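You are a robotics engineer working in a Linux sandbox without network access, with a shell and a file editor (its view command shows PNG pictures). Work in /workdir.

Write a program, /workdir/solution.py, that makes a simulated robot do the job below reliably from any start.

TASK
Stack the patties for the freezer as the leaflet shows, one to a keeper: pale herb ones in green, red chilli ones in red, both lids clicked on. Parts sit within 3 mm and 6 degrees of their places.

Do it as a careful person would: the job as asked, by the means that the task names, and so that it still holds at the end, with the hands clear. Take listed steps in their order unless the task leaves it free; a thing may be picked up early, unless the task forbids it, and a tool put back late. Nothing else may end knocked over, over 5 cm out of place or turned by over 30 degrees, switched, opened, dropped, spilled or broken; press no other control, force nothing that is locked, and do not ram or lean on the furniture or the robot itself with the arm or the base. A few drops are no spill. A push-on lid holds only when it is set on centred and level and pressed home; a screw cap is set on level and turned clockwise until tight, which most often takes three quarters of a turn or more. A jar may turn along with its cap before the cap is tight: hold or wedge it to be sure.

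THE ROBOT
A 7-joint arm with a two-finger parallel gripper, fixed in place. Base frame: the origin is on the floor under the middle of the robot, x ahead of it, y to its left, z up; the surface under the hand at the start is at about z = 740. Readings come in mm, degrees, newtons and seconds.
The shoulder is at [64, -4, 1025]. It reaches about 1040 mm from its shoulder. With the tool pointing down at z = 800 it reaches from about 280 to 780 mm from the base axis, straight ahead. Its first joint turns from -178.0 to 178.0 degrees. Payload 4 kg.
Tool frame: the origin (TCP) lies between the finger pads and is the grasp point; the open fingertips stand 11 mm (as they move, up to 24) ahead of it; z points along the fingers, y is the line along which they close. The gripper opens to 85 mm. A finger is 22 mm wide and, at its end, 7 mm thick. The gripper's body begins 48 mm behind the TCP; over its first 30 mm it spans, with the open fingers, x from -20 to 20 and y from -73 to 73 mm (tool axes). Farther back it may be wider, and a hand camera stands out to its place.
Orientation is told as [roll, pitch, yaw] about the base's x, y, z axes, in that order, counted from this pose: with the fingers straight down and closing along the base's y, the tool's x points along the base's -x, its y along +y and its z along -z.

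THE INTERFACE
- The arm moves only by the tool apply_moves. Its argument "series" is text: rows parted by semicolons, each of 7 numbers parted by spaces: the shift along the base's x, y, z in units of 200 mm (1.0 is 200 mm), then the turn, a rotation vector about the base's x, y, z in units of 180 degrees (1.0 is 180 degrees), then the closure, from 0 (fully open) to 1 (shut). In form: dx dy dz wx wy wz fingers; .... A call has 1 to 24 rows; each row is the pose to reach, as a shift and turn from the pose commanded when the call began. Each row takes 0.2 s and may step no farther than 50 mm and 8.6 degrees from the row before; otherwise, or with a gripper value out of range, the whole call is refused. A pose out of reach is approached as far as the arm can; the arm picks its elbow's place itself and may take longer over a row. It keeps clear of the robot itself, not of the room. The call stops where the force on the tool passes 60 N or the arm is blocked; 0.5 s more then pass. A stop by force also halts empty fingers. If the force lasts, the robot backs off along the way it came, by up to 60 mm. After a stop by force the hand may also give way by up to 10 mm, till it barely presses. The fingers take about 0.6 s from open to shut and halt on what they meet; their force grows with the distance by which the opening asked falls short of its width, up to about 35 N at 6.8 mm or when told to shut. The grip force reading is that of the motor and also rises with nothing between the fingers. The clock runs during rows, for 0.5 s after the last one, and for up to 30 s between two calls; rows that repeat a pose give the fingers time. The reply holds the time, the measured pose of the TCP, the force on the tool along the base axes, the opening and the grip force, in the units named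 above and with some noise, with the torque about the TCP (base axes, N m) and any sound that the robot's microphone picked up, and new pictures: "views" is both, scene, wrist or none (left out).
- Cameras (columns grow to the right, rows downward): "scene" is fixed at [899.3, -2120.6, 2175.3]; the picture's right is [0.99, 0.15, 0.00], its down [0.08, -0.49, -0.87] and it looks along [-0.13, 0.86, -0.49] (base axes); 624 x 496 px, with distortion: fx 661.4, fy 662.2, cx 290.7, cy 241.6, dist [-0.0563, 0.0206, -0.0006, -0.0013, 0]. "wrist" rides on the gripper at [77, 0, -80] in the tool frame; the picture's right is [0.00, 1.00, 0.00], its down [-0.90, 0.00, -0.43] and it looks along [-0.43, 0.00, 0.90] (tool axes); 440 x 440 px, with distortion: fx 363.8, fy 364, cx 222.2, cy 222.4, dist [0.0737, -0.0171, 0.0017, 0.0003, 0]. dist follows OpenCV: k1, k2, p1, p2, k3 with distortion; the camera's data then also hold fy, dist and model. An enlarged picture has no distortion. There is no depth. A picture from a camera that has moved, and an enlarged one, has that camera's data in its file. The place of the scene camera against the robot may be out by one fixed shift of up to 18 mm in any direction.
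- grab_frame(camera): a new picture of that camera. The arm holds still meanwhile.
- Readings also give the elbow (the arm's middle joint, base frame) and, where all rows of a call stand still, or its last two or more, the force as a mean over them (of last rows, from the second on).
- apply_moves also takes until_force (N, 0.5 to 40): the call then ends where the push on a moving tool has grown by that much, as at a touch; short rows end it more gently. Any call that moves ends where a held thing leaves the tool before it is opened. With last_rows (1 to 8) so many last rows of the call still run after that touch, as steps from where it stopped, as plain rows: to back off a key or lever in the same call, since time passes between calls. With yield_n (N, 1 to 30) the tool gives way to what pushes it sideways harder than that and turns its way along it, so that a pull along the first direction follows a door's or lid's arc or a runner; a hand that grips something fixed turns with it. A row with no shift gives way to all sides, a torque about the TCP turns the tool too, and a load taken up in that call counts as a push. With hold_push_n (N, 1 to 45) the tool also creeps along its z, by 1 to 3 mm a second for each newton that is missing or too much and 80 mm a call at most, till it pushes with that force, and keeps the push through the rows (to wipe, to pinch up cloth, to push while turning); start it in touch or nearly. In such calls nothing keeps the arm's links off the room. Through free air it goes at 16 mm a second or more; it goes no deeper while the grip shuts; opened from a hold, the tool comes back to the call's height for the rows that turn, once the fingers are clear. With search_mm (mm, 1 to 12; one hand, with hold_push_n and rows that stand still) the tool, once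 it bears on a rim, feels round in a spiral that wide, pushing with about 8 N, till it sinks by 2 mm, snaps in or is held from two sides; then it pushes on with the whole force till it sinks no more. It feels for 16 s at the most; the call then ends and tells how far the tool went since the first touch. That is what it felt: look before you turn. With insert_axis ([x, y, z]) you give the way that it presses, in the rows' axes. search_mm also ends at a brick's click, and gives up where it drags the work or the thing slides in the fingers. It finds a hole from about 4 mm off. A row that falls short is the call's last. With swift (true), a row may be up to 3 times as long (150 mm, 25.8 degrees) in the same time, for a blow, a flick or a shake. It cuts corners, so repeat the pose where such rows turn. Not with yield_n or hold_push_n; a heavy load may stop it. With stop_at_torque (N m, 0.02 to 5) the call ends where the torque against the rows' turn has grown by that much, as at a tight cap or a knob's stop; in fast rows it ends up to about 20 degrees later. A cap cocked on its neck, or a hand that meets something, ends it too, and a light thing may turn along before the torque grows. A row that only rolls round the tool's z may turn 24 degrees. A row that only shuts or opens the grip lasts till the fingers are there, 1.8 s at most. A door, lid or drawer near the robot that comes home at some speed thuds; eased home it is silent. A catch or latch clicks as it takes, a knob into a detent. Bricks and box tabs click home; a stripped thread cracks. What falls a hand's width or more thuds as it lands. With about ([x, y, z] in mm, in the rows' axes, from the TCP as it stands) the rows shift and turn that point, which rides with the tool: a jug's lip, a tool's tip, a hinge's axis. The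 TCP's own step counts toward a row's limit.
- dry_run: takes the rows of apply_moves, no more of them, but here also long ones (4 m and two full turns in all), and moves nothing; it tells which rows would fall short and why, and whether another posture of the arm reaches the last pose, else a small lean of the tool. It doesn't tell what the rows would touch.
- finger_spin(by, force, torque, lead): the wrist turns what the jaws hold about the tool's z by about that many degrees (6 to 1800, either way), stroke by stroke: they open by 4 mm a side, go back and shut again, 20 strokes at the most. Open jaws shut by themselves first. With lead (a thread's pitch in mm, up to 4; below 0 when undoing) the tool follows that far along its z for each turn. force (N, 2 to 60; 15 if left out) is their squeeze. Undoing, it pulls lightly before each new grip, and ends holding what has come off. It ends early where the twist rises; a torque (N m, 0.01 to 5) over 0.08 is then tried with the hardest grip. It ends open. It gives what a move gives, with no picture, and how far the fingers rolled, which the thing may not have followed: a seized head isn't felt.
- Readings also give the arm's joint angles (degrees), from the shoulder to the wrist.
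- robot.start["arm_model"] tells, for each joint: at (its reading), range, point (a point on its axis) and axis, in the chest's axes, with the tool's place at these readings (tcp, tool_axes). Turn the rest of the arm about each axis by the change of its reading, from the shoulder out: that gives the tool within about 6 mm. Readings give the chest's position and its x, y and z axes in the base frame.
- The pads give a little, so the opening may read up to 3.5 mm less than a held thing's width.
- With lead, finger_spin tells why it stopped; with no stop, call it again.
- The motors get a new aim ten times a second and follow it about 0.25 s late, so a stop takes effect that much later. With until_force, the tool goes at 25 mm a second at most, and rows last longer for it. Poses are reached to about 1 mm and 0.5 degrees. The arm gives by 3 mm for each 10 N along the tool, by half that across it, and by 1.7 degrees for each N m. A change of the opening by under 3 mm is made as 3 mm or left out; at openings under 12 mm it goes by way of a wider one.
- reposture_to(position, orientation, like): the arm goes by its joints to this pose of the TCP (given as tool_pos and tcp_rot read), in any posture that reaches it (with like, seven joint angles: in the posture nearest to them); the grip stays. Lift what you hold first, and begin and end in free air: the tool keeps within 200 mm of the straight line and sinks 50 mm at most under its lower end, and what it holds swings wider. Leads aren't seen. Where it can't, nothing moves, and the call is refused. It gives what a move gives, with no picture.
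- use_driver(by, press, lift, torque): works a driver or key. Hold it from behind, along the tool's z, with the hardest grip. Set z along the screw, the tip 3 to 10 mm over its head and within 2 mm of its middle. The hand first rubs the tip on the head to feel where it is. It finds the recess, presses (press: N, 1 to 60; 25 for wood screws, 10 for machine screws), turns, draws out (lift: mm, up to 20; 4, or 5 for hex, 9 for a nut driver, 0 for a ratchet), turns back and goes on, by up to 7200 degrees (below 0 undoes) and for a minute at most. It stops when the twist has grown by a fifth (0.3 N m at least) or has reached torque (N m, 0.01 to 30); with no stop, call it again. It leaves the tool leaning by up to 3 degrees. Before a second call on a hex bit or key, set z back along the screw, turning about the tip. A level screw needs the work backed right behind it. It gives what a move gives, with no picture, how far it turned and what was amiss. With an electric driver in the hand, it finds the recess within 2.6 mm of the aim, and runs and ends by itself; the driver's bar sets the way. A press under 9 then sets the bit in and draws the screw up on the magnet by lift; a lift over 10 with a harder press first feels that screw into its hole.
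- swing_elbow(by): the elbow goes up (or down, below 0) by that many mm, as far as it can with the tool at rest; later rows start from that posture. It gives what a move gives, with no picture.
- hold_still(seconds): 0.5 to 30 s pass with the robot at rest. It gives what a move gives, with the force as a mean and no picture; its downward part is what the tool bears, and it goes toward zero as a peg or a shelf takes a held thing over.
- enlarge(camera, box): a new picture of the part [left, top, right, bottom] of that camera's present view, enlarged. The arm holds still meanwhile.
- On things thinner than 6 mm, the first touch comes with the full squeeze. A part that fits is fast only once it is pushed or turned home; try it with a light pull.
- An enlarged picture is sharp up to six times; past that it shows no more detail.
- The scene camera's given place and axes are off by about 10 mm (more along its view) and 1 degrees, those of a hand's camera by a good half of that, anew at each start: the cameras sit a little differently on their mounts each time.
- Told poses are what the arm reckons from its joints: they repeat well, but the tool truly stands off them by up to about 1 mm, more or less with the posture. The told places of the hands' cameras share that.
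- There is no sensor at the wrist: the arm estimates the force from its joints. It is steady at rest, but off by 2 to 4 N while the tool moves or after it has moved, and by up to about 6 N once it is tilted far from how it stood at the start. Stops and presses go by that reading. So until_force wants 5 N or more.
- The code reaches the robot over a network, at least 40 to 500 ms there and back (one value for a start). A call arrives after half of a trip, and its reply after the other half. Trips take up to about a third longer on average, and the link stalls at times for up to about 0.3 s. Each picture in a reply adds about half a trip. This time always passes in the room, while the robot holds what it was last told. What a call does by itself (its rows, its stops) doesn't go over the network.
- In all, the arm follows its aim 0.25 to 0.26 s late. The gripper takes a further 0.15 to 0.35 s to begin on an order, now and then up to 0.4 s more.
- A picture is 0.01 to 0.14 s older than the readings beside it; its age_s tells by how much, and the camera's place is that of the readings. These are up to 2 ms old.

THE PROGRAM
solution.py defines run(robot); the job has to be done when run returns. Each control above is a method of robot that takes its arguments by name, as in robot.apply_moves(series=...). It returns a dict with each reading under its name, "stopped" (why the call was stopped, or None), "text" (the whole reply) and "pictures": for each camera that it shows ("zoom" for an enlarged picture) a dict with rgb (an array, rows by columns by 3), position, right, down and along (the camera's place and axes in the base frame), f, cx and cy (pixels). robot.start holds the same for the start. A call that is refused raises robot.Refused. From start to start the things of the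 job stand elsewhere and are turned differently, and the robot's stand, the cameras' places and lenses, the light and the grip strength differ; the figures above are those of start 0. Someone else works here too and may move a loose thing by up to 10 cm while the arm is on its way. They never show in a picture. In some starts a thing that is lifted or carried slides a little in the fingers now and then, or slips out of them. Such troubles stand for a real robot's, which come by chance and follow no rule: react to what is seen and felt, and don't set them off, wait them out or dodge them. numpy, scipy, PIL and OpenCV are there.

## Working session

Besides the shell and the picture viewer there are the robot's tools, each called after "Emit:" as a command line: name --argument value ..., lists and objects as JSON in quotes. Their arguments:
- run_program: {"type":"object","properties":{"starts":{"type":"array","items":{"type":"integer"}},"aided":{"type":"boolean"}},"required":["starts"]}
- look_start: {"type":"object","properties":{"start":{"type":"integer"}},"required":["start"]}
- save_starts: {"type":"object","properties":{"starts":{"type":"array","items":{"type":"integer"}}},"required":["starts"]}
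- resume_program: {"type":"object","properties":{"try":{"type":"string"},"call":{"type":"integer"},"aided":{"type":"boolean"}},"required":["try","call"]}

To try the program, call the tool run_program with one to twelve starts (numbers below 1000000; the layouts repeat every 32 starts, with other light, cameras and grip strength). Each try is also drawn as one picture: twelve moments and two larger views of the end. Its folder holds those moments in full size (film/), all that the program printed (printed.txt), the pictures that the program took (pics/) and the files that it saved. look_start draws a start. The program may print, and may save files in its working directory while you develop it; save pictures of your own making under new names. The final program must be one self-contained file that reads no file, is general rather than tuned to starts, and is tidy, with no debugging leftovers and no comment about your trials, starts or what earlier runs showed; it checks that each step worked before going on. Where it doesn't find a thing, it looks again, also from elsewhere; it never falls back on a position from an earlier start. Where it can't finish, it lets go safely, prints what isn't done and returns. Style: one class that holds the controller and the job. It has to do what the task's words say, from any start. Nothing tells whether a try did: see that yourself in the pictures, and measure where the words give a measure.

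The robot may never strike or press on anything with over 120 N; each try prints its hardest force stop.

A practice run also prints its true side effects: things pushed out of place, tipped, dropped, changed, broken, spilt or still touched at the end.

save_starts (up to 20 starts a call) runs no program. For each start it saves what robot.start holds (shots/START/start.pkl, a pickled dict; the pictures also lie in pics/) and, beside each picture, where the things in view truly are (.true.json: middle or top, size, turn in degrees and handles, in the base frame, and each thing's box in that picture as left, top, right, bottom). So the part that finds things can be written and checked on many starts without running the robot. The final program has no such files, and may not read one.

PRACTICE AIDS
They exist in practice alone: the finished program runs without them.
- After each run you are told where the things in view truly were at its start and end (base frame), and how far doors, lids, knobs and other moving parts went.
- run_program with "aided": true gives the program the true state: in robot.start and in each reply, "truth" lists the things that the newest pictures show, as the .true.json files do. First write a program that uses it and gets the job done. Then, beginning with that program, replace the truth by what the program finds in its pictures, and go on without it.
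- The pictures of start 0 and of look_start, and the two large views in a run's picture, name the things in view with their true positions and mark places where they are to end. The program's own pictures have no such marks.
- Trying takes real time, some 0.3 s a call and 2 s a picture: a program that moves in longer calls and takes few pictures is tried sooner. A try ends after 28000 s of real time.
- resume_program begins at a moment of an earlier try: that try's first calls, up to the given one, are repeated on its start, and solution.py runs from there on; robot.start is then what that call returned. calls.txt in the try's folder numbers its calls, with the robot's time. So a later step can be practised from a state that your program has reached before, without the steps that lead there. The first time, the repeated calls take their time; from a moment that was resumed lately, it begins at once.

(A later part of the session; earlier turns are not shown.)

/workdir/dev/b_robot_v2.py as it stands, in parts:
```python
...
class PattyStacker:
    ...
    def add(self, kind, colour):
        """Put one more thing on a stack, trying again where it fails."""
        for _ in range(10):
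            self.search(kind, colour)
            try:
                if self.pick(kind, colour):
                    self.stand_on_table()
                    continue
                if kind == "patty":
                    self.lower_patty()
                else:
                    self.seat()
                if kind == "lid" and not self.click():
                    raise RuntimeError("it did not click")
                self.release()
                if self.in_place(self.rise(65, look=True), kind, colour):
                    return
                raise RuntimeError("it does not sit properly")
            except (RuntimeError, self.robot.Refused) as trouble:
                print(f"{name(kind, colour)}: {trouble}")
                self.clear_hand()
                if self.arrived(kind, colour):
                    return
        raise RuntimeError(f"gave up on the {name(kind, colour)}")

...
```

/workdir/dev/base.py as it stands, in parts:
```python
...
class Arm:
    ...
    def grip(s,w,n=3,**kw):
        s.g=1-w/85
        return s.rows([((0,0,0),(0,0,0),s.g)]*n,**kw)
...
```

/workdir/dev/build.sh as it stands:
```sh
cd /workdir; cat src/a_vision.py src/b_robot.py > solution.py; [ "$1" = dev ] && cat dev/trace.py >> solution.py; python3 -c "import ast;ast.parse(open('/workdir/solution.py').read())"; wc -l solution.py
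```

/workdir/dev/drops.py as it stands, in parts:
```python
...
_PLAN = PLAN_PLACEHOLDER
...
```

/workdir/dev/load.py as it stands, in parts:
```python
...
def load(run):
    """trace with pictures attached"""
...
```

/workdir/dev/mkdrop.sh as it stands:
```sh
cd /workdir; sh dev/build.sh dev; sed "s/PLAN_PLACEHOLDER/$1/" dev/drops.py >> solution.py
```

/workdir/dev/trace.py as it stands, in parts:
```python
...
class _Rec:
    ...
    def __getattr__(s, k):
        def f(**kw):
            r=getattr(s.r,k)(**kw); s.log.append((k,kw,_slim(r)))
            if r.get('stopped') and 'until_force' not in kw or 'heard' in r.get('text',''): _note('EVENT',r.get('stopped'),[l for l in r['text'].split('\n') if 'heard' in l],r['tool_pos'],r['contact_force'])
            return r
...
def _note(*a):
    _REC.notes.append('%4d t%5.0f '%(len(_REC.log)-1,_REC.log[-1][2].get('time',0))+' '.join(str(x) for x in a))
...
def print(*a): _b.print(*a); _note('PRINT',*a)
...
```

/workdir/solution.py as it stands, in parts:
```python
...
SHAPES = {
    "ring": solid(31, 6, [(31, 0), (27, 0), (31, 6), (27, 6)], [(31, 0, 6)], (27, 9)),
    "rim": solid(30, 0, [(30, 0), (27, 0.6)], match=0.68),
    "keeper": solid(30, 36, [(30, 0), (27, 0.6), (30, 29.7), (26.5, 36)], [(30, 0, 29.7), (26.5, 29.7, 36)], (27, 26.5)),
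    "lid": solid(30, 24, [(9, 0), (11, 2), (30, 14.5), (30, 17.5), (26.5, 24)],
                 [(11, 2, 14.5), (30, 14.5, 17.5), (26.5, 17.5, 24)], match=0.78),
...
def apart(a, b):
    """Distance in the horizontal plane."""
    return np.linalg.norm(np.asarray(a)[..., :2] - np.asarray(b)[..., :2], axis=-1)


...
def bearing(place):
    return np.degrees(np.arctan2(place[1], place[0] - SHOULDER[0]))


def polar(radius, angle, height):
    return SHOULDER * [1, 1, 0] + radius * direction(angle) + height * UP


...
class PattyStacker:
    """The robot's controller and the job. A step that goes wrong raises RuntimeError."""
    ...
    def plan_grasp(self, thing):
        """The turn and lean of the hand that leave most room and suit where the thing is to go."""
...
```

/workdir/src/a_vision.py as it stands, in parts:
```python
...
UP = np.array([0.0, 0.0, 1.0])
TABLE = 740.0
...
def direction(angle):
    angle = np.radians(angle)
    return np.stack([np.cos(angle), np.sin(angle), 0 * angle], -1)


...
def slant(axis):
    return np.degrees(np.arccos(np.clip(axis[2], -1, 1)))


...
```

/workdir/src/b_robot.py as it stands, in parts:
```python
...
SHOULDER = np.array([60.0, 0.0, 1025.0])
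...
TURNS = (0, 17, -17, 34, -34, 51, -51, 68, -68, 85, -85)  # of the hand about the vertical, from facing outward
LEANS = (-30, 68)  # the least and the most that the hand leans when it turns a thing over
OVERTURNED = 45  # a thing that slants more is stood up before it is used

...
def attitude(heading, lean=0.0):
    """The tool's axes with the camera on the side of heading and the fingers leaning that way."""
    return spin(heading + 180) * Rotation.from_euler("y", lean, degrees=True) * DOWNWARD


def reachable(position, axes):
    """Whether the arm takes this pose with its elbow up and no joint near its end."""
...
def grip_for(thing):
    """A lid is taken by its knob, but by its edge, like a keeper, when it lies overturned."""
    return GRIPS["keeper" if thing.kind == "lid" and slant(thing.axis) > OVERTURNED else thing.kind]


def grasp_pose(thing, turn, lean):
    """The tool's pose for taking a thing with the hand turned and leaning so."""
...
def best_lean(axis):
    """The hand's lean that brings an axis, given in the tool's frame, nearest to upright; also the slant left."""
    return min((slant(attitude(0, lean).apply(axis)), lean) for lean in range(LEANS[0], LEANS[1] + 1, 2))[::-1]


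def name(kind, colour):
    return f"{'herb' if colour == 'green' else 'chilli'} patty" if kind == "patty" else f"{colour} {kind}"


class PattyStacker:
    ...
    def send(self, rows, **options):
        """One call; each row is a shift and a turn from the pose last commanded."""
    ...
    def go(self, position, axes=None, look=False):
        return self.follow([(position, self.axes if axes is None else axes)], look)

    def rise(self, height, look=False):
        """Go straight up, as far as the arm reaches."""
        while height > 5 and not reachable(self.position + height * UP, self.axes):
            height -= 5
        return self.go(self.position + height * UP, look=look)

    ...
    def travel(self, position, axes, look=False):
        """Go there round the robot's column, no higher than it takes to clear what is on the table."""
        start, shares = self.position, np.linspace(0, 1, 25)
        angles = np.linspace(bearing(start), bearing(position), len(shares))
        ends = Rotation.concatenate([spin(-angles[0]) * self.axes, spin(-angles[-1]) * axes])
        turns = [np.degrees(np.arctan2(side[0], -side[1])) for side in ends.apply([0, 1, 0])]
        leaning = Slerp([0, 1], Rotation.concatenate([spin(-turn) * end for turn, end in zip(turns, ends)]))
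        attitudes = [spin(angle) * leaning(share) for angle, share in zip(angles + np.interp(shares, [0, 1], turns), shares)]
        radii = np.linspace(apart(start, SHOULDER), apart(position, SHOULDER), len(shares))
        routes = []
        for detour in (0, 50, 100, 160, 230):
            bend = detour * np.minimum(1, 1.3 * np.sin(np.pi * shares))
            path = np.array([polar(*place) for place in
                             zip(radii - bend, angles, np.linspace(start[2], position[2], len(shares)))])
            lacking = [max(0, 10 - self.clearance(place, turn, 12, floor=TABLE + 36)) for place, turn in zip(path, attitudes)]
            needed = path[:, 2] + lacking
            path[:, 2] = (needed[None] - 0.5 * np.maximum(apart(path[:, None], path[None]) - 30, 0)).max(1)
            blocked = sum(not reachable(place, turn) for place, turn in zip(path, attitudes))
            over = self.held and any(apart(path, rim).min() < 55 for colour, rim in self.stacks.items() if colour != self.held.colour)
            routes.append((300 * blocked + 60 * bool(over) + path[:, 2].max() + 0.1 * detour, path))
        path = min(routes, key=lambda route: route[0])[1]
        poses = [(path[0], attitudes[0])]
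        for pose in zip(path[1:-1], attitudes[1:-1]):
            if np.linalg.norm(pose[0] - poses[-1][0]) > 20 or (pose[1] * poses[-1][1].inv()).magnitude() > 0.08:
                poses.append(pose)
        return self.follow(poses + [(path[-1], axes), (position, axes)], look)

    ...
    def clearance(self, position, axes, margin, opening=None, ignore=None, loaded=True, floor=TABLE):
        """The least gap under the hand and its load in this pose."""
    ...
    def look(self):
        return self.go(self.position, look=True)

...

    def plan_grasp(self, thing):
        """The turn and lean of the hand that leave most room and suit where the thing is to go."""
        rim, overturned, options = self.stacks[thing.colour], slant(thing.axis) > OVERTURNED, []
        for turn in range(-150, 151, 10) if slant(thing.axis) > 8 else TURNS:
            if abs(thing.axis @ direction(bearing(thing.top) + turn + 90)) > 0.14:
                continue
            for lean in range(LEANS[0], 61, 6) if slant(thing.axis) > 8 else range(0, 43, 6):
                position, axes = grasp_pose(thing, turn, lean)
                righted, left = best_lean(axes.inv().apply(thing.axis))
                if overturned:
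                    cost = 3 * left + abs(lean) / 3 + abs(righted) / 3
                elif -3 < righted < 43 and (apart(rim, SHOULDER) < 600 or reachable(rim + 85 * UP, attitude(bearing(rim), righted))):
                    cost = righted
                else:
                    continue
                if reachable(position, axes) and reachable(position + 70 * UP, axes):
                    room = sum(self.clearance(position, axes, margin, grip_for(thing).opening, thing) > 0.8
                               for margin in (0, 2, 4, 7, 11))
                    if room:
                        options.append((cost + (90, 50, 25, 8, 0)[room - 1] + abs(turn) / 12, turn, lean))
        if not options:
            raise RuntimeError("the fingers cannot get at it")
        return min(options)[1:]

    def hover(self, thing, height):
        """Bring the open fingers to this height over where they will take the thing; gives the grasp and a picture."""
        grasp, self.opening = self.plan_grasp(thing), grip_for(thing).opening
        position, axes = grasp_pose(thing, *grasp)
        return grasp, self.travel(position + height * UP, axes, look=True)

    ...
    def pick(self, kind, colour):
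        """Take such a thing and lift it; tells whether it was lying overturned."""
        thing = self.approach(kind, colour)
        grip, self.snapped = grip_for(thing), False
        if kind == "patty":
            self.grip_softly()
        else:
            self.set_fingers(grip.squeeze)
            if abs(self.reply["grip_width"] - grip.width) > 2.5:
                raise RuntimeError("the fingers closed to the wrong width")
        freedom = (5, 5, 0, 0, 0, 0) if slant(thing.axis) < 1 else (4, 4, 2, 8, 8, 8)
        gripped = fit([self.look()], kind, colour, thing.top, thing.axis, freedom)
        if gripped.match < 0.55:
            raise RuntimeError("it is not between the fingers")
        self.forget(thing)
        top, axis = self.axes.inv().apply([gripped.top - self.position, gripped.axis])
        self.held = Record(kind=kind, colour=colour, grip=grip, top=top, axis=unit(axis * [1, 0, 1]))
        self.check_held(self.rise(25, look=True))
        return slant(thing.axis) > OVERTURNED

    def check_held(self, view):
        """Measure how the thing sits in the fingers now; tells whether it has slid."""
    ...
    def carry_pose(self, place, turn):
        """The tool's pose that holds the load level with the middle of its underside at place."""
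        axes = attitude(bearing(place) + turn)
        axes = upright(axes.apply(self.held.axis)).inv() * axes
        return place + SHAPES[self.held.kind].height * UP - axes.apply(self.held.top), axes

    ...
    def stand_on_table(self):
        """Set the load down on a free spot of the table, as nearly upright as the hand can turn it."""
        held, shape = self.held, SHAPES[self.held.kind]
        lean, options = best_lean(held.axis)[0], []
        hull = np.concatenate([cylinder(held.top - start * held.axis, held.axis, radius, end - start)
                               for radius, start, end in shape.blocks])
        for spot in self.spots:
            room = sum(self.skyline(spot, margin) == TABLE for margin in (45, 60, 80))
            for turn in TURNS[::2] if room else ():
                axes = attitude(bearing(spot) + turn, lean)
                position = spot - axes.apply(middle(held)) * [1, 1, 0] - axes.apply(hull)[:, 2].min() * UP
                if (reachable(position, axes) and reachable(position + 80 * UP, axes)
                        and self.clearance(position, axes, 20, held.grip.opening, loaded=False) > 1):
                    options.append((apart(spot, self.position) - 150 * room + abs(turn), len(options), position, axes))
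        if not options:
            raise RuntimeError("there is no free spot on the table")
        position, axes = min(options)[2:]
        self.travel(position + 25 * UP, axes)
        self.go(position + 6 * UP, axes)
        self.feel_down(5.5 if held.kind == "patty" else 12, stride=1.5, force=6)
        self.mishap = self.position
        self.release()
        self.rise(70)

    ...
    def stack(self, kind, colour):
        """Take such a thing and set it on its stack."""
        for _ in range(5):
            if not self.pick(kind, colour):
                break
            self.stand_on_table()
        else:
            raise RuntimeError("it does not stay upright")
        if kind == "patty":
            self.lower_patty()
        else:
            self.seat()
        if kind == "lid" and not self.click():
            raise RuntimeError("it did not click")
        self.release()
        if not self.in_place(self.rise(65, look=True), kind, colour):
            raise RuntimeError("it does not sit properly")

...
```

```bash
cd /workdir; OMP_NUM_THREADS=1 python3 - <<'E'
import json,glob,numpy as np,sys
sys.path.insert(0,'/workdir')
import solution as S
R=[]
for d in sorted(glob.glob('shots/*')):
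    if not d.split('/')[-1].isdigit(): continue
    n=int(d.split('/')[-1])
    fs=glob.glob(d+'/**/*scene*.true.json',recursive=True)
    if not fs: continue
    T=json.load(open(fs[0])); T=T if isinstance(T,list) else T.get('things',T)
    rr=[(round(S.apart(t.get('centre',t.get('top')),S.SHOULDER)),round(S.bearing(t.get('centre',t.get('top')))),t['name']) for t in T if any(k in t['name'] for k in ('patty','keeper','lid')) and 'plate' not in t['name'] and 'holder' not in t['name']]
    rr.sort(); print(n,len(rr),rr[:2],rr[-2:])
class Rb: start=dict(tool_pos=[400,0,900],tcp_rot=[0,0,180],grip_width=85)
for hr in (400,550,700):
  for kind in ('patty','keeper','lid'):
    out=[]
    for r in (150,170,190,210,230,250,280,320,800,850,900,930,960,990):
        P=S.PattyStacker(Rb); P.stacks={'green':S.polar(hr,35,790),'red':S.polar(hr,35,790)+[0,110,0]}
        t=S.Record(kind=kind,colour='green',top=S.polar(r,0,740+S.SHAPES[kind].height),axis=S.UP)
        try: g=P.plan_grasp(t)
        except RuntimeError: g=None
        out.append((r,g))
    print(hr,kind,out)
E
```

```text
0 14 [(361, 37, 'green keeper'), (406, 17, 'red lid')] [(780, 58, 'herb patty'), (861, 12, 'chilli patty')]
1 14 [(389, 33, 'green lid'), (407, 52, 'green keeper')] [(736, 9, 'chilli patty'), (899, 15, 'chilli patty')]
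10 13 [(235, -5, 'green keeper'), (279, 16, 'green keeper')] [(595, -44, 'chilli patty'), (707, -55, 'chilli patty')]
100 14 [(410, 51, 'green keeper'), (422, 37, 'green keeper')] [(749, 17, 'chilli patty'), (865, 11, 'chilli patty')]
101 14 [(423, 41, 'green keeper'), (463, 28, 'green lid')] [(853, -6, 'red keeper'), (895, 2, 'chilli patty')]
102 14 [(415, 57, 'green keeper'), (440, 46, 'green keeper')] [(753, -9, 'red keeper'), (849, 16, 'chilli patty')]
103 14 [(346, 34, 'green keeper'), (421, 50, 'green keeper')] [(753, -16, 'chilli patty'), (852, -1, 'chilli patty')]
104 14 [(409, 39, 'green keeper'), (429, 51, 'green keeper')] [(868, 3, 'chilli patty'), (871, 10, 'chilli patty')]
105 14 [(392, 50, 'green keeper'), (409, 33, 'red keeper')] [(674, 67, 'herb patty'), (790, 14, 'chilli patty')]
106 14 [(235, -5, 'green keeper'), (279, 16, 'green keeper')] [(595, -44, 'chilli patty'), (707, -55, 'chilli patty')]
107 14 [(430, 23, 'red lid'), (436, 48, 'green keeper')] [(864, 19, 'chilli patty'), (872, 5, 'red keeper')]
108 14 [(445, 46, 'green lid'), (473, 82, 'herb patty')] [(798, 8, 'chilli patty'), (838, 18, 'chilli patty')]
109 13 [(280, 9, 'red lid'), (285, -22, 'red keeper')] [(692, -25, 'chilli patty'), (720, 40, 'herb patty')]
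11 14 [(430, 23, 'red lid'), (436, 48, 'green keeper')] [(864, 19, 'chilli patty'), (872, 5, 'red keeper')]
110 13 [(337, 36, 'green keeper'), (367, 52, 'green keeper')] [(721, 6, 'chilli patty'), (775, -10, 'red keeper')]
111 13 [(494, 57, 'green keeper'), (515, 18, 'chilli patty')] [(688, -1, 'red keeper'), (701, 28, 'chilli patty')]
12 13 [(445, 46, 'green lid'), (473, 82, 'herb patty')] [(798, 8, 'chilli patty'), (838, 18, 'chilli patty')]
13 14 [(280, 9, 'red lid'), (285, -22, 'red keeper')] [(692, -25, 'chilli patty'), (720, 40, 'herb patty')]
14 14 [(337, 36, 'green keeper'), (367, 52, 'green keeper')] [(775, -10, 'red keeper'), (850, 13, 'chilli patty')]
15 14 [(494, 57, 'green keeper'), (515, 18, 'chilli patty')] [(701, 28, 'chilli patty'), (850, 11, 'chilli patty')]
2 13 [(294, 39, 'red lid'), (351, 60, 'green keeper')] [(767, 16, 'chilli patty'), (775, 63, 'herb patty')]
3 12 [(280, -17, 'green lid'), (315, 2, 'green keeper')] [(634, 37, 'herb patty'), (641, 22, 'herb patty')]
4 14 [(410, 51, 'green keeper'), (422, 37, 'green keeper')] [(749, 17, 'chilli patty'), (865, 11, 'chilli patty')]
5 13 [(423, 41, 'green keeper'), (463, 28, 'green lid')] [(853, -6, 'red keeper'), (895, 2, 'chilli patty')]
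6 13 [(415, 57, 'green keeper'), (440, 46, 'green keeper')] [(753, -9, 'red keeper'), (849, 16, 'chilli patty')]
64 12 [(430, 50, 'green keeper'), (471, 73, 'green keeper')] [(780, 58, 'herb patty'), (861, 12, 'chilli patty')]
65 14 [(389, 33, 'green lid'), (407, 52, 'green keeper')] [(736, 9, 'chilli patty'), (899, 15, 'chilli patty')]
66 14 [(294, 39, 'red lid'), (351, 60, 'green keeper')] [(767, 16, 'chilli patty'), (775, 63, 'herb patty')]
67 13 [(280, -17, 'green lid'), (315, 2, 'green keeper')] [(634, 37, 'herb patty'), (641, 22, 'herb patty')]
68 14 [(410, 51, 'green keeper'), (422, 37, 'green keeper')] [(749, 17, 'chilli patty'), (865, 11, 'chilli patty')]
69 14 [(423, 41, 'green keeper'), (463, 28, 'green lid')] [(853, -6, 'red keeper'), (895, 2, 'chilli patty')]
7 13 [(346, 34, 'green keeper'), (421, 50, 'green keeper')] [(716, 24, 'red keeper'), (852, -1, 'chilli patty')]
70 14 [(415, 57, 'green keeper'), (440, 46, 'green keeper')] [(753, -9, 'red keeper'), (849, 16, 'chilli patty')]
71 13 [(346, 34, 'green keeper'), (421, 50, 'green keeper')] [(716, 24, 'red keeper'), (852, -1, 'chilli patty')]
72 14 [(409, 39, 'green keeper'), (429, 51, 'green keeper')] [(868, 3, 'chilli patty'), (871, 10, 'chilli patty')]
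73 13 [(392, 50, 'green keeper'), (409, 33, 'red keeper')] [(674, 67, 'herb patty'), (790, 14, 'chilli patty')]
74 14 [(235, -5, 'green keeper'), (279, 16, 'green keeper')] [(595, -44, 'chilli patty'), (707, -55, 'chilli patty')]
75 14 [(430, 23, 'red lid'), (436, 48, 'green keeper')] [(864, 19, 'chilli patty'), (872, 5, 'red keeper')]
76 14 [(445, 46, 'green lid'), (473, 82, 'herb patty')] [(798, 8, 'chilli patty'), (838, 18, 'chilli patty')]
77 13 [(280, 9, 'red lid'), (285, -22, 'red keeper')] [(692, -25, 'chilli patty'), (720, 40, 'herb patty')]
78 14 [(337, 36, 'green keeper'), (367, 52, 'green keeper')] [(775, -10, 'red keeper'), (850, 13, 'chilli patty')]
79 14 [(494, 57, 'green keeper'), (515, 18, 'chilli patty')] [(701, 28, 'chilli patty'), (850, 11, 'chilli patty')]
8 14 [(409, 39, 'green keeper'), (429, 51, 'green keeper')] [(868, 3, 'chilli patty'), (871, 10, 'chilli patty')]
9 14 [(392, 50, 'green keeper'), (409, 33, 'red keeper')] [(674, 67, 'herb patty'), (790, 14, 'chilli patty')]
96 14 [(361, 37, 'green keeper'), (406, 17, 'red lid')] [(780, 58, 'herb patty'), (861, 12, 'chilli patty')]
97 14 [(389, 33, 'green lid'), (407, 52, 'green keeper')] [(736, 9, 'chilli patty'), (899, 15, 'chilli patty')]
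98 14 [(294, 39, 'red lid'), (351, 60, 'green keeper')] [(767, 16, 'chilli patty'), (775, 63, 'herb patty')]
99 14 [(280, -17, 'green lid'), (315, 2, 'green keeper')] [(634, 37, 'herb patty'), (641, 22, 'herb patty')]
400 patty [(150, None), (170, None), (190, (-85, 42)), (210, (-85, 42)), (230, (-85, 36)), (250, (-85, 30)), (280, (0, 0)), (320, (0, 0)), (800, (0, 18)), (850, (0, 30)), (900, (0, 36)), (930, None), (960, None), (990, None)]
400 keeper [(150, None), (170, None), (190, (-85, 42)), (210, (-85, 42)), (230, (-85, 36)), (250, (-85, 30)), (280, (0, 0)), (320, (0, 0)), (800, (0, 18)), (850, (0, 30)), (900, (0, 42)), (930, None), (960, None), (990, None)]
400 lid [(150, None), (170, None), (190, (-85, 42)), (210, (-85, 42)), (230, (-85, 36)), (250, (-85, 24)), (280, (0, 0)), (320, (0, 0)), (800, (0, 18)), (850, (0, 30)), (900, (0, 36)), (930, (0, 42)), (960, None), (990, None)]
550 patty [(150, None), (170, None), (190, (-85, 42)), (210, (-85, 42)), (230, (-85, 36)), (250, (-85, 30)), (280, (0, 0)), (320, (0, 0)), (800, (0, 18)), (850, (0, 30)), (900, (0, 36)), (930, None), (960, None), (990, None)]
550 keeper [(150, None), (170, None), (190, (-85, 42)), (210, (-85, 42)), (230, (-85, 36)), (250, (-85, 30)), (280, (0, 0)), (320, (0, 0)), (800, (0, 18)), (850, (0, 30)), (900, (0, 42)), (930, None), (960, None), (990, None)]
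550 lid [(150, None), (170, None), (190, (-85, 42)), (210, (-85, 42)), (230, (-85, 36)), (250, (-85, 24)), (280, (0, 0)), (320, (0, 0)), (800, (0, 18)), (850, (0, 30)), (900, (0, 36)), (930, (0, 42)), (960, None), (990, None)]
700 patty [(150, None), (170, None), (190, (-85, 42)), (210, (-85, 42)), (230, (-85, 36)), (250, (-85, 30)), (280, (-85, 6)), (320, (0, 6)), (800, (0, 18)), (850, (0, 30)), (900, (0, 36)), (930, None), (960, None), (990, None)]
700 keeper [(150, None), (170, None), (190, (-85, 42)), (210, (-85, 42)), (230, (-85, 36)), (250, (-85, 30)), (280, (-68, 6)), (320, (0, 6)), (800, (0, 18)), (850, (0, 30)), (900, (0, 42)), (930, None), (960, None), (990, None)]
700 lid [(150, None), (170, None), (190, (-85, 42)), (210, (-85, 42)), (230, (-85, 36)), (250, (-85, 24)), (280, (-68, 6)), (320, (0, 6)), (800, (0, 18)), (850, (0, 30)), (900, (0, 36)), (930, (0, 42)), (960, None), (990, None)]
```

```bash
cd /workdir && python3 - <<'E'
a=open('src/a_vision.py').read(); b=open('src/b_robot.py').read()
def rep(s,x,y):
    assert s.count(x)==1,(s.count(x),x); return s.replace(x,y)
b=rep(b,'''    return min((slant(attitude(0, lean).apply(axis)), lean) for lean in range(LEANS[0], LEANS[1] + 1, 2))[::-1]
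''','''    lean = LEANS[(direction(LEANS) @ [-axis[2], axis[0], 0]).argmax()]
    return lean, slant(attitude(0, lean).apply(axis))
''')
b=rep(b,'''LEANS = (-30, 68)  # the least and the most that the hand leans when it turns a thing over
''','''LEANS = np.arange(-30, 69, 2)  # of the fingers, from straight down toward the camera's side
''')
b=rep(b,b[b.index('    def plan_grasp'):b.index('    def hover')],'''    def deliverable(self, colour, axis):
        """Whether a thing held with this axis, in the tool's frame, can be taken straight to its stack."""
        rim, lean = self.stacks[colour], best_lean(axis)[0]
        return -15 < lean < 45 and any(reachable(rim + 85 * UP, attitude(bearing(rim) + turn, lean)) for turn in (0, 51))

    def plan_grasp(self, thing):
        """The turn and lean of the hand that leave most room and suit where the thing is to go."""
        options = []
        for turn in range(-150, 151, 10) if slant(thing.axis) > 8 else TURNS:
            if abs(thing.axis @ direction(bearing(thing.top) + turn + 90)) > 0.14:
                continue
            for lean in LEANS[::3]:
                position, axes = grasp_pose(thing, turn, lean)
                if not (reachable(position, axes) and reachable(position + 55 * UP, axes)):
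                    continue
                room = sum(self.clearance(position, axes, margin, grip_for(thing).opening, thing) > 0.8
                           for margin in (0, 2, 4, 7, 11))
                axis = axes.inv().apply(thing.axis)
                righted, left = best_lean(axis)
                if slant(thing.axis) > OVERTURNED:
                    cost = 3 * left + abs(lean) / 3 + abs(righted) / 3
                else:
                    cost = 3 * left + max(righted, -2 * righted) + 100 * (not self.deliverable(thing.colour, axis))
                if room:
                    options.append((cost + (90, 50, 25, 8, 0)[room - 1] + abs(turn) / 12, turn, lean))
        if not options:
            raise RuntimeError("the fingers cannot get at it")
        return min(options)[1:]

''')
b=rep(b,'''        """Take such a thing and lift it; tells whether it was lying overturned."""''','''        """Take such a thing and lift it; tells whether it is held so that it can be stacked."""''')
b=rep(b,'''        return slant(thing.axis) > OVERTURNED

    def check_held''','''        return slant(thing.axis) <= OVERTURNED and self.deliverable(colour, self.held.axis)

    def check_held''')
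b=rep(b,'''            if not self.pick(kind, colour):
                break
            self.stand_on_table()
        else:
            raise RuntimeError("it does not stay upright")''','''            if self.pick(kind, colour):
                break
            self.stand_on_table()
        else:
            raise RuntimeError("no grip on it suits the stack")''')
b=rep(b,'''        """Set the load down on a free spot of the table, as nearly upright as the hand can turn it."""''','''        """Set the load down on a free spot within easy reach, as nearly upright as the hand can turn it."""''')
b=rep(b,'''                    options.append((apart(spot, self.position) - 150 * room + abs(turn), len(options), position, axes))
''','''                    cost = apart(spot, self.position) / 3 + 2 * max(abs(apart(spot, SHOULDER) - 560), 100) + abs(turn)
                    options.append((cost - 150 * room, len(options), position, axes))
''')
b=rep(b,'''        start, shares = self.position, np.linspace(0, 1, 25)
''','''        if abs(self.reply["joint angles"][2]) > 45:
            self.reply = self.robot.swing_elbow(by=300)
        start, shares = self.position, np.linspace(0, 1, 25)
''')
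open('src/b_robot.py','w').write(b)
d=open('dev/drops.py').read()
d=d[:d.index('_lu = ')]+'''_pg = PattyStacker.plan_grasp
def _pg2(self, thing):
    plan = _PLAN.get((thing.colour, self.done[thing.colour]))
    if plan and plan[0] in ('tip', 'at'): return 0, plan[1]
    return _pg(self, thing)
PattyStacker.plan_grasp = _pg2
_pk = PattyStacker.pick
def _pk2(self, kind, colour):
    ok = _pk(self, kind, colour)
    h = self.held; key = (h.colour, self.done[h.colour])
    plan = _PLAN.pop(key, None)
    if plan:
        mode, args = plan[0], plan[1:]
        rim = self.stacks[h.colour]
        if mode == 'rim':      # over the stack, off centre
            off, ang, up = args
            self.travel(*self.carry_pose(rim + off * direction(bearing(rim) + ang) + up * UP, 0))
        elif mode == 'table':  # leaning, from some height where it was picked
            lean, up = args
            self.rise(up)
            axes = attitude(bearing(self.position), lean)
            self.go(self.position, axes)
        elif mode == 'tip':    # turned by the hand and set down so
            keep = globals()['best_lean']; globals()['best_lean'] = lambda axis: (args[1], 0)
            try: self.stand_on_table()
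            finally: globals()['best_lean'] = keep
        elif mode == 'at':     # put down far away
            self.travel(*self.carry_pose(polar(args[1], bearing(self.position) + args[2], TABLE + 15), 0))
            self.go(self.position - 13 * UP)
        if self.held:
            self.opening = min(self.held.grip.width + 14, 85); self.held = None
            self.send([(np.zeros(3), np.zeros(3))] * 4)
        r = self.look()
        _note('DROPPED', key, plan, [(t['name'], t['centre'], t['tilt']) for t in self.reply['truth'] if t['name'] == name(h.kind, h.colour) and (t['tilt'] or apart(t['centre'], self.position) < 90)])
        raise RuntimeError('it slipped out of the fingers')
    return ok
PattyStacker.pick = _pk2
'''
open('dev/drops.py','w').write(d)
t=open('dev/trace.py').read()
t=rep(t,"            if r.get('stopped') and","            if k=='swing_elbow': _note('SWING',[round(j) for j in s.log[-2][2]['joint angles']],[round(j) for j in r['joint angles']],r['elbow'])\n            if r.get('stopped') and")
open('dev/trace.py','w').write(t)
E
sh dev/build.sh; OMP_NUM_THREADS=1 python3 - <<'E'
import json,glob,numpy as np,sys,time
sys.path.insert(0,'/workdir')
import solution as S
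class Rb: start=dict(tool_pos=[400,0,900],tcp_rot=[0,0,180],grip_width=85)
for hr in (400,550,700):
  for kind in ('patty','keeper','lid'):
    out=[]
    for r in (150,170,190,210,230,250,280,320,800,850,900,930,960,990):
        P=S.PattyStacker(Rb); P.stacks={'green':S.polar(hr,35,790),'red':S.polar(hr,35,790)+[0,110,0]}
        t=S.Record(kind=kind,colour='green',top=S.polar(r,0,740+S.SHAPES[kind].height),axis=S.UP)
        t0=time.time()
        try: g=P.plan_grasp(t); g=(int(g[0]),int(g[1]),'ok' if P.deliverable('green',S.attitude(0,g[1]).inv().apply(S.UP)) else 'relay')
        except RuntimeError: g=None
        out.append('%d:%s'%(r,g))
    print(hr,kind,' '.join(out),time.time()-t0)
E
```

```text
1186 solution.py
400 patty 150:(0, -24, 'relay') 170:(0, -24, 'relay') 190:(-85, 42, 'ok') 210:(0, -12, 'ok') 230:(0, -12, 'ok') 250:(0, -6, 'ok') 280:(0, 0, 'ok') 320:(0, 0, 'ok') 800:(0, 18, 'ok') 850:(0, 30, 'ok') 900:(0, 36, 'ok') 930:(0, 42, 'ok') 960:(0, 54, 'relay') 990:(0, 66, 'relay') 0.010609149932861328
400 keeper 150:(0, -24, 'relay') 170:(0, -24, 'relay') 190:(-85, 42, 'ok') 210:(0, -12, 'ok') 230:(0, -12, 'ok') 250:(0, -6, 'ok') 280:(0, 0, 'ok') 320:(0, 0, 'ok') 800:(0, 18, 'ok') 850:(0, 30, 'ok') 900:(0, 36, 'ok') 930:(0, 48, 'relay') 960:(0, 54, 'relay') 990:(0, 66, 'relay') 0.010419130325317383
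400 lid 150:(0, -24, 'relay') 170:(0, -18, 'relay') 190:(-85, 42, 'ok') 210:(0, -12, 'ok') 230:(0, -12, 'ok') 250:(0, -6, 'ok') 280:(0, 0, 'ok') 320:(0, 0, 'ok') 800:(0, 18, 'ok') 850:(0, 30, 'ok') 900:(0, 36, 'ok') 930:(0, 42, 'ok') 960:(0, 54, 'relay') 990:(0, 60, 'relay') 0.013329267501831055
550 patty 150:(0, -24, 'relay') 170:(0, -24, 'relay') 190:(-85, 42, 'ok') 210:(0, -12, 'ok') 230:(0, -12, 'ok') 250:(0, -6, 'ok') 280:(0, 0, 'ok') 320:(0, 0, 'ok') 800:(0, 18, 'ok') 850:(0, 30, 'ok') 900:(0, 36, 'ok') 930:(0, 42, 'ok') 960:(0, 54, 'relay') 990:(0, 66, 'relay') 0.010294914245605469
550 keeper 150:(0, -24, 'relay') 170:(0, -24, 'relay') 190:(-85, 42, 'ok') 210:(0, -12, 'ok') 230:(0, -12, 'ok') 250:(0, -6, 'ok') 280:(0, 0, 'ok') 320:(0, 0, 'ok') 800:(0, 18, 'ok') 850:(0, 30, 'ok') 900:(0, 36, 'ok') 930:(0, 48, 'relay') 960:(0, 54, 'relay') 990:(0, 66, 'relay') 0.010548830032348633
550 lid 150:(0, -24, 'relay') 170:(0, -18, 'relay') 190:(-85, 42, 'ok') 210:(0, -12, 'ok') 230:(0, -12, 'ok') 250:(0, -6, 'ok') 280:(0, 0, 'ok') 320:(0, 0, 'ok') 800:(0, 18, 'ok') 850:(0, 30, 'ok') 900:(0, 36, 'ok') 930:(0, 42, 'ok') 960:(0, 54, 'relay') 990:(0, 60, 'relay') 0.013257980346679688
700 patty 150:(0, -24, 'relay') 170:(0, -24, 'relay') 190:(-85, 42, 'ok') 210:(-85, 42, 'ok') 230:(-85, 36, 'ok') 250:(-85, 30, 'ok') 280:(-85, 6, 'ok') 320:(0, 6, 'ok') 800:(0, 18, 'ok') 850:(0, 30, 'ok') 900:(0, 36, 'ok') 930:(0, 42, 'ok') 960:(0, 54, 'relay') 990:(0, 66, 'relay') 0.010336637496948242
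700 keeper 150:(0, -24, 'relay') 170:(0, -24, 'relay') 190:(-85, 42, 'ok') 210:(-85, 42, 'ok') 230:(-85, 36, 'ok') 250:(-85, 30, 'ok') 280:(-68, 6, 'ok') 320:(0, 6, 'ok') 800:(0, 18, 'ok') 850:(0, 30, 'ok') 900:(0, 36, 'ok') 930:(0, 48, 'relay') 960:(0, 54, 'relay') 990:(0, 66, 'relay') 0.010189294815063477
700 lid 150:(0, -24, 'relay') 170:(0, -18, 'relay') 190:(-85, 42, 'ok') 210:(-85, 42, 'ok') 230:(-85, 36, 'ok') 250:(-85, 24, 'ok') 280:(-68, 6, 'ok') 320:(0, 6, 'ok') 800:(0, 18, 'ok') 850:(0, 30, 'ok') 900:(0, 36, 'ok') 930:(0, 42, 'ok') 960:(0, 54, 'relay') 990:(0, 60, 'relay') 0.01295781135559082
```

```bash
cd /workdir && python3 - <<'E'
b=open('src/b_robot.py').read()
def rep(s,x,y):
    assert s.count(x)==1,(s.count(x),x); return s.replace(x,y)
b=rep(b,'''                    cost = 3 * left + max(righted, -2 * righted) + 100 * (not self.deliverable(thing.colour, axis))
''','''                    cost = 3 * left + max(righted, -2 * righted) + abs(turn * lean) / 25
                    cost += 0 if self.deliverable(thing.colour, axis) else 80
''')
open('src/b_robot.py','w').write(b)
E
sh dev/mkdrop.sh "{('green',0):('tip',-30,60),('red',0):('tip',60,-30),('red',1):('at',60,965,0),('green',2):('rim',36,90,22),('red',3):('rim',33,180,22),('red',4):('rim',34,180,15),('green',5):('rim',32,200,15),('green',6):('rim',34,180,15),('red',6):('tip',-30,68)}"
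```

```text
1274 solution.py
```

Emit:
run_program --starts '[36,38,42]' --aided true

```text
start 36: the program ran to its end; ended at 500 s after 191 calls; force stops 0; side effects: none; picture: runs/031_start36/film.png
truly, at the start (base frame, mm): keeper holder middle [591.0, 236.0, 749.0], turned -37.0 degrees; green keeper middle [395.0, 257.0, 758.0], turned 134.0 degrees; herb patty middle [303.0, 534.0, 749.0], turned -57.0 degrees; green keeper middle [316.0, 320.0, 758.0], turned -107.0 degrees; herb patty middle [521.0, 500.0, 755.0], turned -82.0 degrees; green keeper middle [216.0, 484.0, 758.0], turned -65.0 degrees; herb patty middle [449.0, 410.0, 755.0], turned 46.0 degrees; red keeper middle [615.0, 49.0, 758.0], turned 135.0 degrees; chilli patty middle [775.0, 222.0, 749.0], turned 28.0 degrees; red keeper middle [675.0, -13.0, 758.0], turned -154.0 degrees; chilli patty middle [910.0, 162.0, 749.0], turned -172.0 degrees; red keeper middle [793.0, -120.0, 758.0], turned 114.0 degrees; chilli patty middle [635.0, 357.0, 749.0], turned -111.0 degrees; green lid middle [465.0, 180.0, 752.0], turned -179.0 degrees; red lid middle [537.0, 95.0, 752.0], turned 26.0 degrees; patty plate middle [482.0, 458.0, 747.0], turned 137.0 degrees
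truly, at the end (base frame, mm): keeper holder middle [591.0, 236.0, 749.0], turned -37.0 degrees; green keeper middle [552.0, 275.0, 770.0], turned 111.0 degrees; herb patty middle [303.0, 534.0, 749.0], turned -57.0 degrees; green keeper middle [315.0, 319.0, 758.0], turned -106.0 degrees; herb patty middle [521.0, 500.0, 755.0], turned -82.0 degrees; green keeper middle [216.0, 484.0, 758.0], turned -65.0 degrees; herb patty middle [553.0, 275.0, 770.0], turned 27.0 degrees; red keeper middle [640.0, 208.0, 770.0], turned 90.0 degrees; chilli patty middle [775.0, 222.0, 749.0], turned 28.0 degrees; chilli patty middle [910.0, 162.0, 749.0], turned -172.0 degrees; red keeper middle [793.0, -120.0, 758.0], turned 114.0 degrees; chilli patty middle [635.0, 357.0, 749.0], turned -111.0 degrees; green lid middle [465.0, 180.0, 752.0], turned -179.0 degrees; patty plate middle [823.0, 78.0, 747.0], turned 143.0 degrees; leaflet middle [840.0, 452.0, 873.0], turned -42.0 degrees; patty plate middle [482.0, 458.0, 747.0], turned 137.0 degrees
green keeper: it slipped out of the fingers
green keeper: the arm fell short of its aim
red keeper: it slipped out of the fingers
chilli patty: the arm fell short of its aim
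chilli patty: the arm fell short of its aim
chilli patty: the arm fell short of its aim
chilli patty: the arm fell short of its aim
chilli patty: the arm fell short of its aim
chilli patty: the arm fell short of its aim
chilli patty: the arm fell short of its aim
chilli patty: the arm fell short of its aim
chilli patty: the arm fell short of its aim
chilli patty: the arm fell short of its aim
Stopped: gave up on the chilli patty. Not stacked: green keeper, herb patty, green keeper, herb patty, green lid, chilli patty, red keeper, chilli patty, red keeper, chilli patty, red lid.

start 38: the program ran to its end; ended at 310 s after 126 calls; force stops 0; side effects: none; picture: runs/031_start38/film.png
truly, at the start (base frame, mm): keeper holder middle [566.0, 326.0, 749.0], turned -46.0 degrees; green keeper middle [368.0, 314.0, 758.0], turned 138.0 degrees; herb patty middle [269.0, 654.0, 749.0], turned -128.0 degrees; green keeper middle [284.0, 349.0, 758.0], turned -140.0 degrees; herb patty middle [467.0, 510.0, 754.0], turned -155.0 degrees; green keeper middle [263.0, 491.0, 758.0], turned -37.0 degrees; herb patty middle [618.0, 448.0, 749.0], turned 137.0 degrees; red keeper middle [732.0, 254.0, 758.0], turned 37.0 degrees; chilli patty middle [790.0, 80.0, 754.0], turned 135.0 degrees; red keeper middle [612.0, 108.0, 758.0], turned 69.0 degrees; chilli patty middle [875.0, 238.0, 749.0], turned 41.0 degrees; red keeper middle [804.0, -116.0, 758.0], turned 71.0 degrees; chilli patty middle [708.0, -28.0, 749.0], turned -138.0 degrees; green lid middle [459.0, 266.0, 752.0], turned -169.0 degrees; red lid middle [663.0, 201.0, 752.0], turned 123.0 degrees; patty plate middle [424.0, 535.0, 747.0], turned 135.0 degrees
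truly, at the end (base frame, mm): keeper holder middle [566.0, 326.0, 749.0], turned -46.0 degrees; green keeper middle [534.0, 371.0, 770.0], turned 27.0 degrees; green keeper middle [284.0, 349.0, 758.0], turned -140.0 degrees; herb patty middle [467.0, 510.0, 754.0], turned -155.0 degrees; green keeper middle [263.0, 491.0, 758.0], turned -37.0 degrees; herb patty middle [618.0, 448.0, 749.0], turned 137.0 degrees; red keeper middle [497.0, 164.0, 770.0], turned 110.0 degrees; chilli patty middle [790.0, 80.0, 754.0], turned 135.0 degrees; red keeper middle [612.0, 108.0, 758.0], turned 69.0 degrees; chilli patty middle [875.0, 238.0, 749.0], turned 41.0 degrees; red keeper middle [804.0, -116.0, 758.0], turned 71.0 degrees; chilli patty middle [708.0, -28.0, 749.0], turned -138.0 degrees; green lid middle [459.0, 266.0, 752.0], turned -169.0 degrees; red lid middle [663.0, 201.0, 752.0], turned 123.0 degrees; patty plate middle [814.0, 122.0, 747.0], turned 135.0 degrees
green keeper: it slipped out of the fingers
green keeper: it is no longer held properly
red keeper: it slipped out of the fingers
red keeper: the arm fell short of its aim
red keeper: the arm fell short of its aim
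red keeper: the arm fell short of its aim
red keeper: the arm fell short of its aim
red keeper: the arm fell short of its aim
red keeper: the arm fell short of its aim
red keeper: the arm fell short of its aim
red keeper: the arm fell short of its aim
red keeper: the arm fell short of its aim
Stopped: gave up on the red keeper. Not stacked: herb patty, green keeper, herb patty, green keeper, herb patty, green lid, red keeper, chilli patty, red keeper, chilli patty, red keeper, chilli patty, red lid.

start 42: the program ran to its end; ended at 136 s after 54 calls; force stops 0; side effects: none; picture: runs/031_start42/film.png
truly, at the start (base frame, mm): keeper holder middle [469.0, -176.0, 749.0], turned -88.0 degrees; green keeper middle [385.0, -12.0, 758.0], turned 84.0 degrees; herb patty middle [371.0, 251.0, 749.0], turned 3.0 degrees; green keeper middle [328.0, 78.0, 758.0], turned -57.0 degrees; herb patty middle [610.0, 139.0, 756.0], turned -52.0 degrees; green keeper middle [294.0, -21.0, 758.0], turned 0.0 degrees; herb patty middle [592.0, -19.0, 749.0], turned -72.0 degrees; red keeper middle [331.0, -297.0, 758.0], turned 16.0 degrees; chilli patty middle [615.0, -125.0, 749.0], turned -93.0 degrees; red keeper middle [365.0, -398.0, 758.0], turned 73.0 degrees; chilli patty middle [468.0, -578.0, 749.0], turned 21.0 degrees; red keeper middle [365.0, -511.0, 758.0], turned -37.0 degrees; chilli patty middle [485.0, -417.0, 754.0], turned -63.0 degrees; green lid middle [333.0, -99.0, 752.0], turned 86.0 degrees; red lid middle [320.0, -186.0, 752.0], turned -64.0 degrees; patty plate middle [553.0, 154.0, 747.0], turned 82.0 degrees
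truly, at the end (base frame, mm): keeper holder middle [469.0, -176.0, 749.0], turned -88.0 degrees; green keeper middle [468.0, 18.0, 770.0], turned 42.0 degrees; herb patty middle [371.0, 251.0, 749.0], turned 3.0 degrees; green keeper middle [328.0, 78.0, 758.0], turned -57.0 degrees; herb patty middle [610.0, 139.0, 756.0], turned -52.0 degrees; green keeper middle [294.0, -21.0, 758.0], turned 0.0 degrees; herb patty middle [592.0, -19.0, 749.0], turned -72.0 degrees; red keeper middle [331.0, -297.0, 758.0], turned 16.0 degrees; chilli patty middle [615.0, -125.0, 749.0], turned -93.0 degrees; chilli patty middle [468.0, -578.0, 749.0], turned 21.0 degrees; red keeper middle [365.0, -511.0, 758.0], turned -37.0 degrees; green lid middle [333.0, -99.0, 752.0], turned 86.0 degrees; red lid middle [320.0, -186.0, 752.0], turned -64.0 degrees; patty plate middle [553.0, 154.0, 747.0], turned 82.0 degrees
green keeper: it slipped out of the fingers
green keeper: the arm fell short of its aim
green keeper: the arm fell short of its aim
green keeper: the arm fell short of its aim
green keeper: the arm fell short of its aim
green keeper: the arm fell short of its aim
green keeper: the arm fell short of its aim
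green keeper: the arm fell short of its aim
green keeper: the arm fell short of its aim
green keeper: the arm fell short of its aim
Stopped: gave up on the green keeper. Not stacked: green keeper, herb patty, green keeper, herb patty, green keeper, herb patty, green lid, red keeper, chilli patty, red keeper, chilli patty, red keeper, chilli patty, red lid.
```

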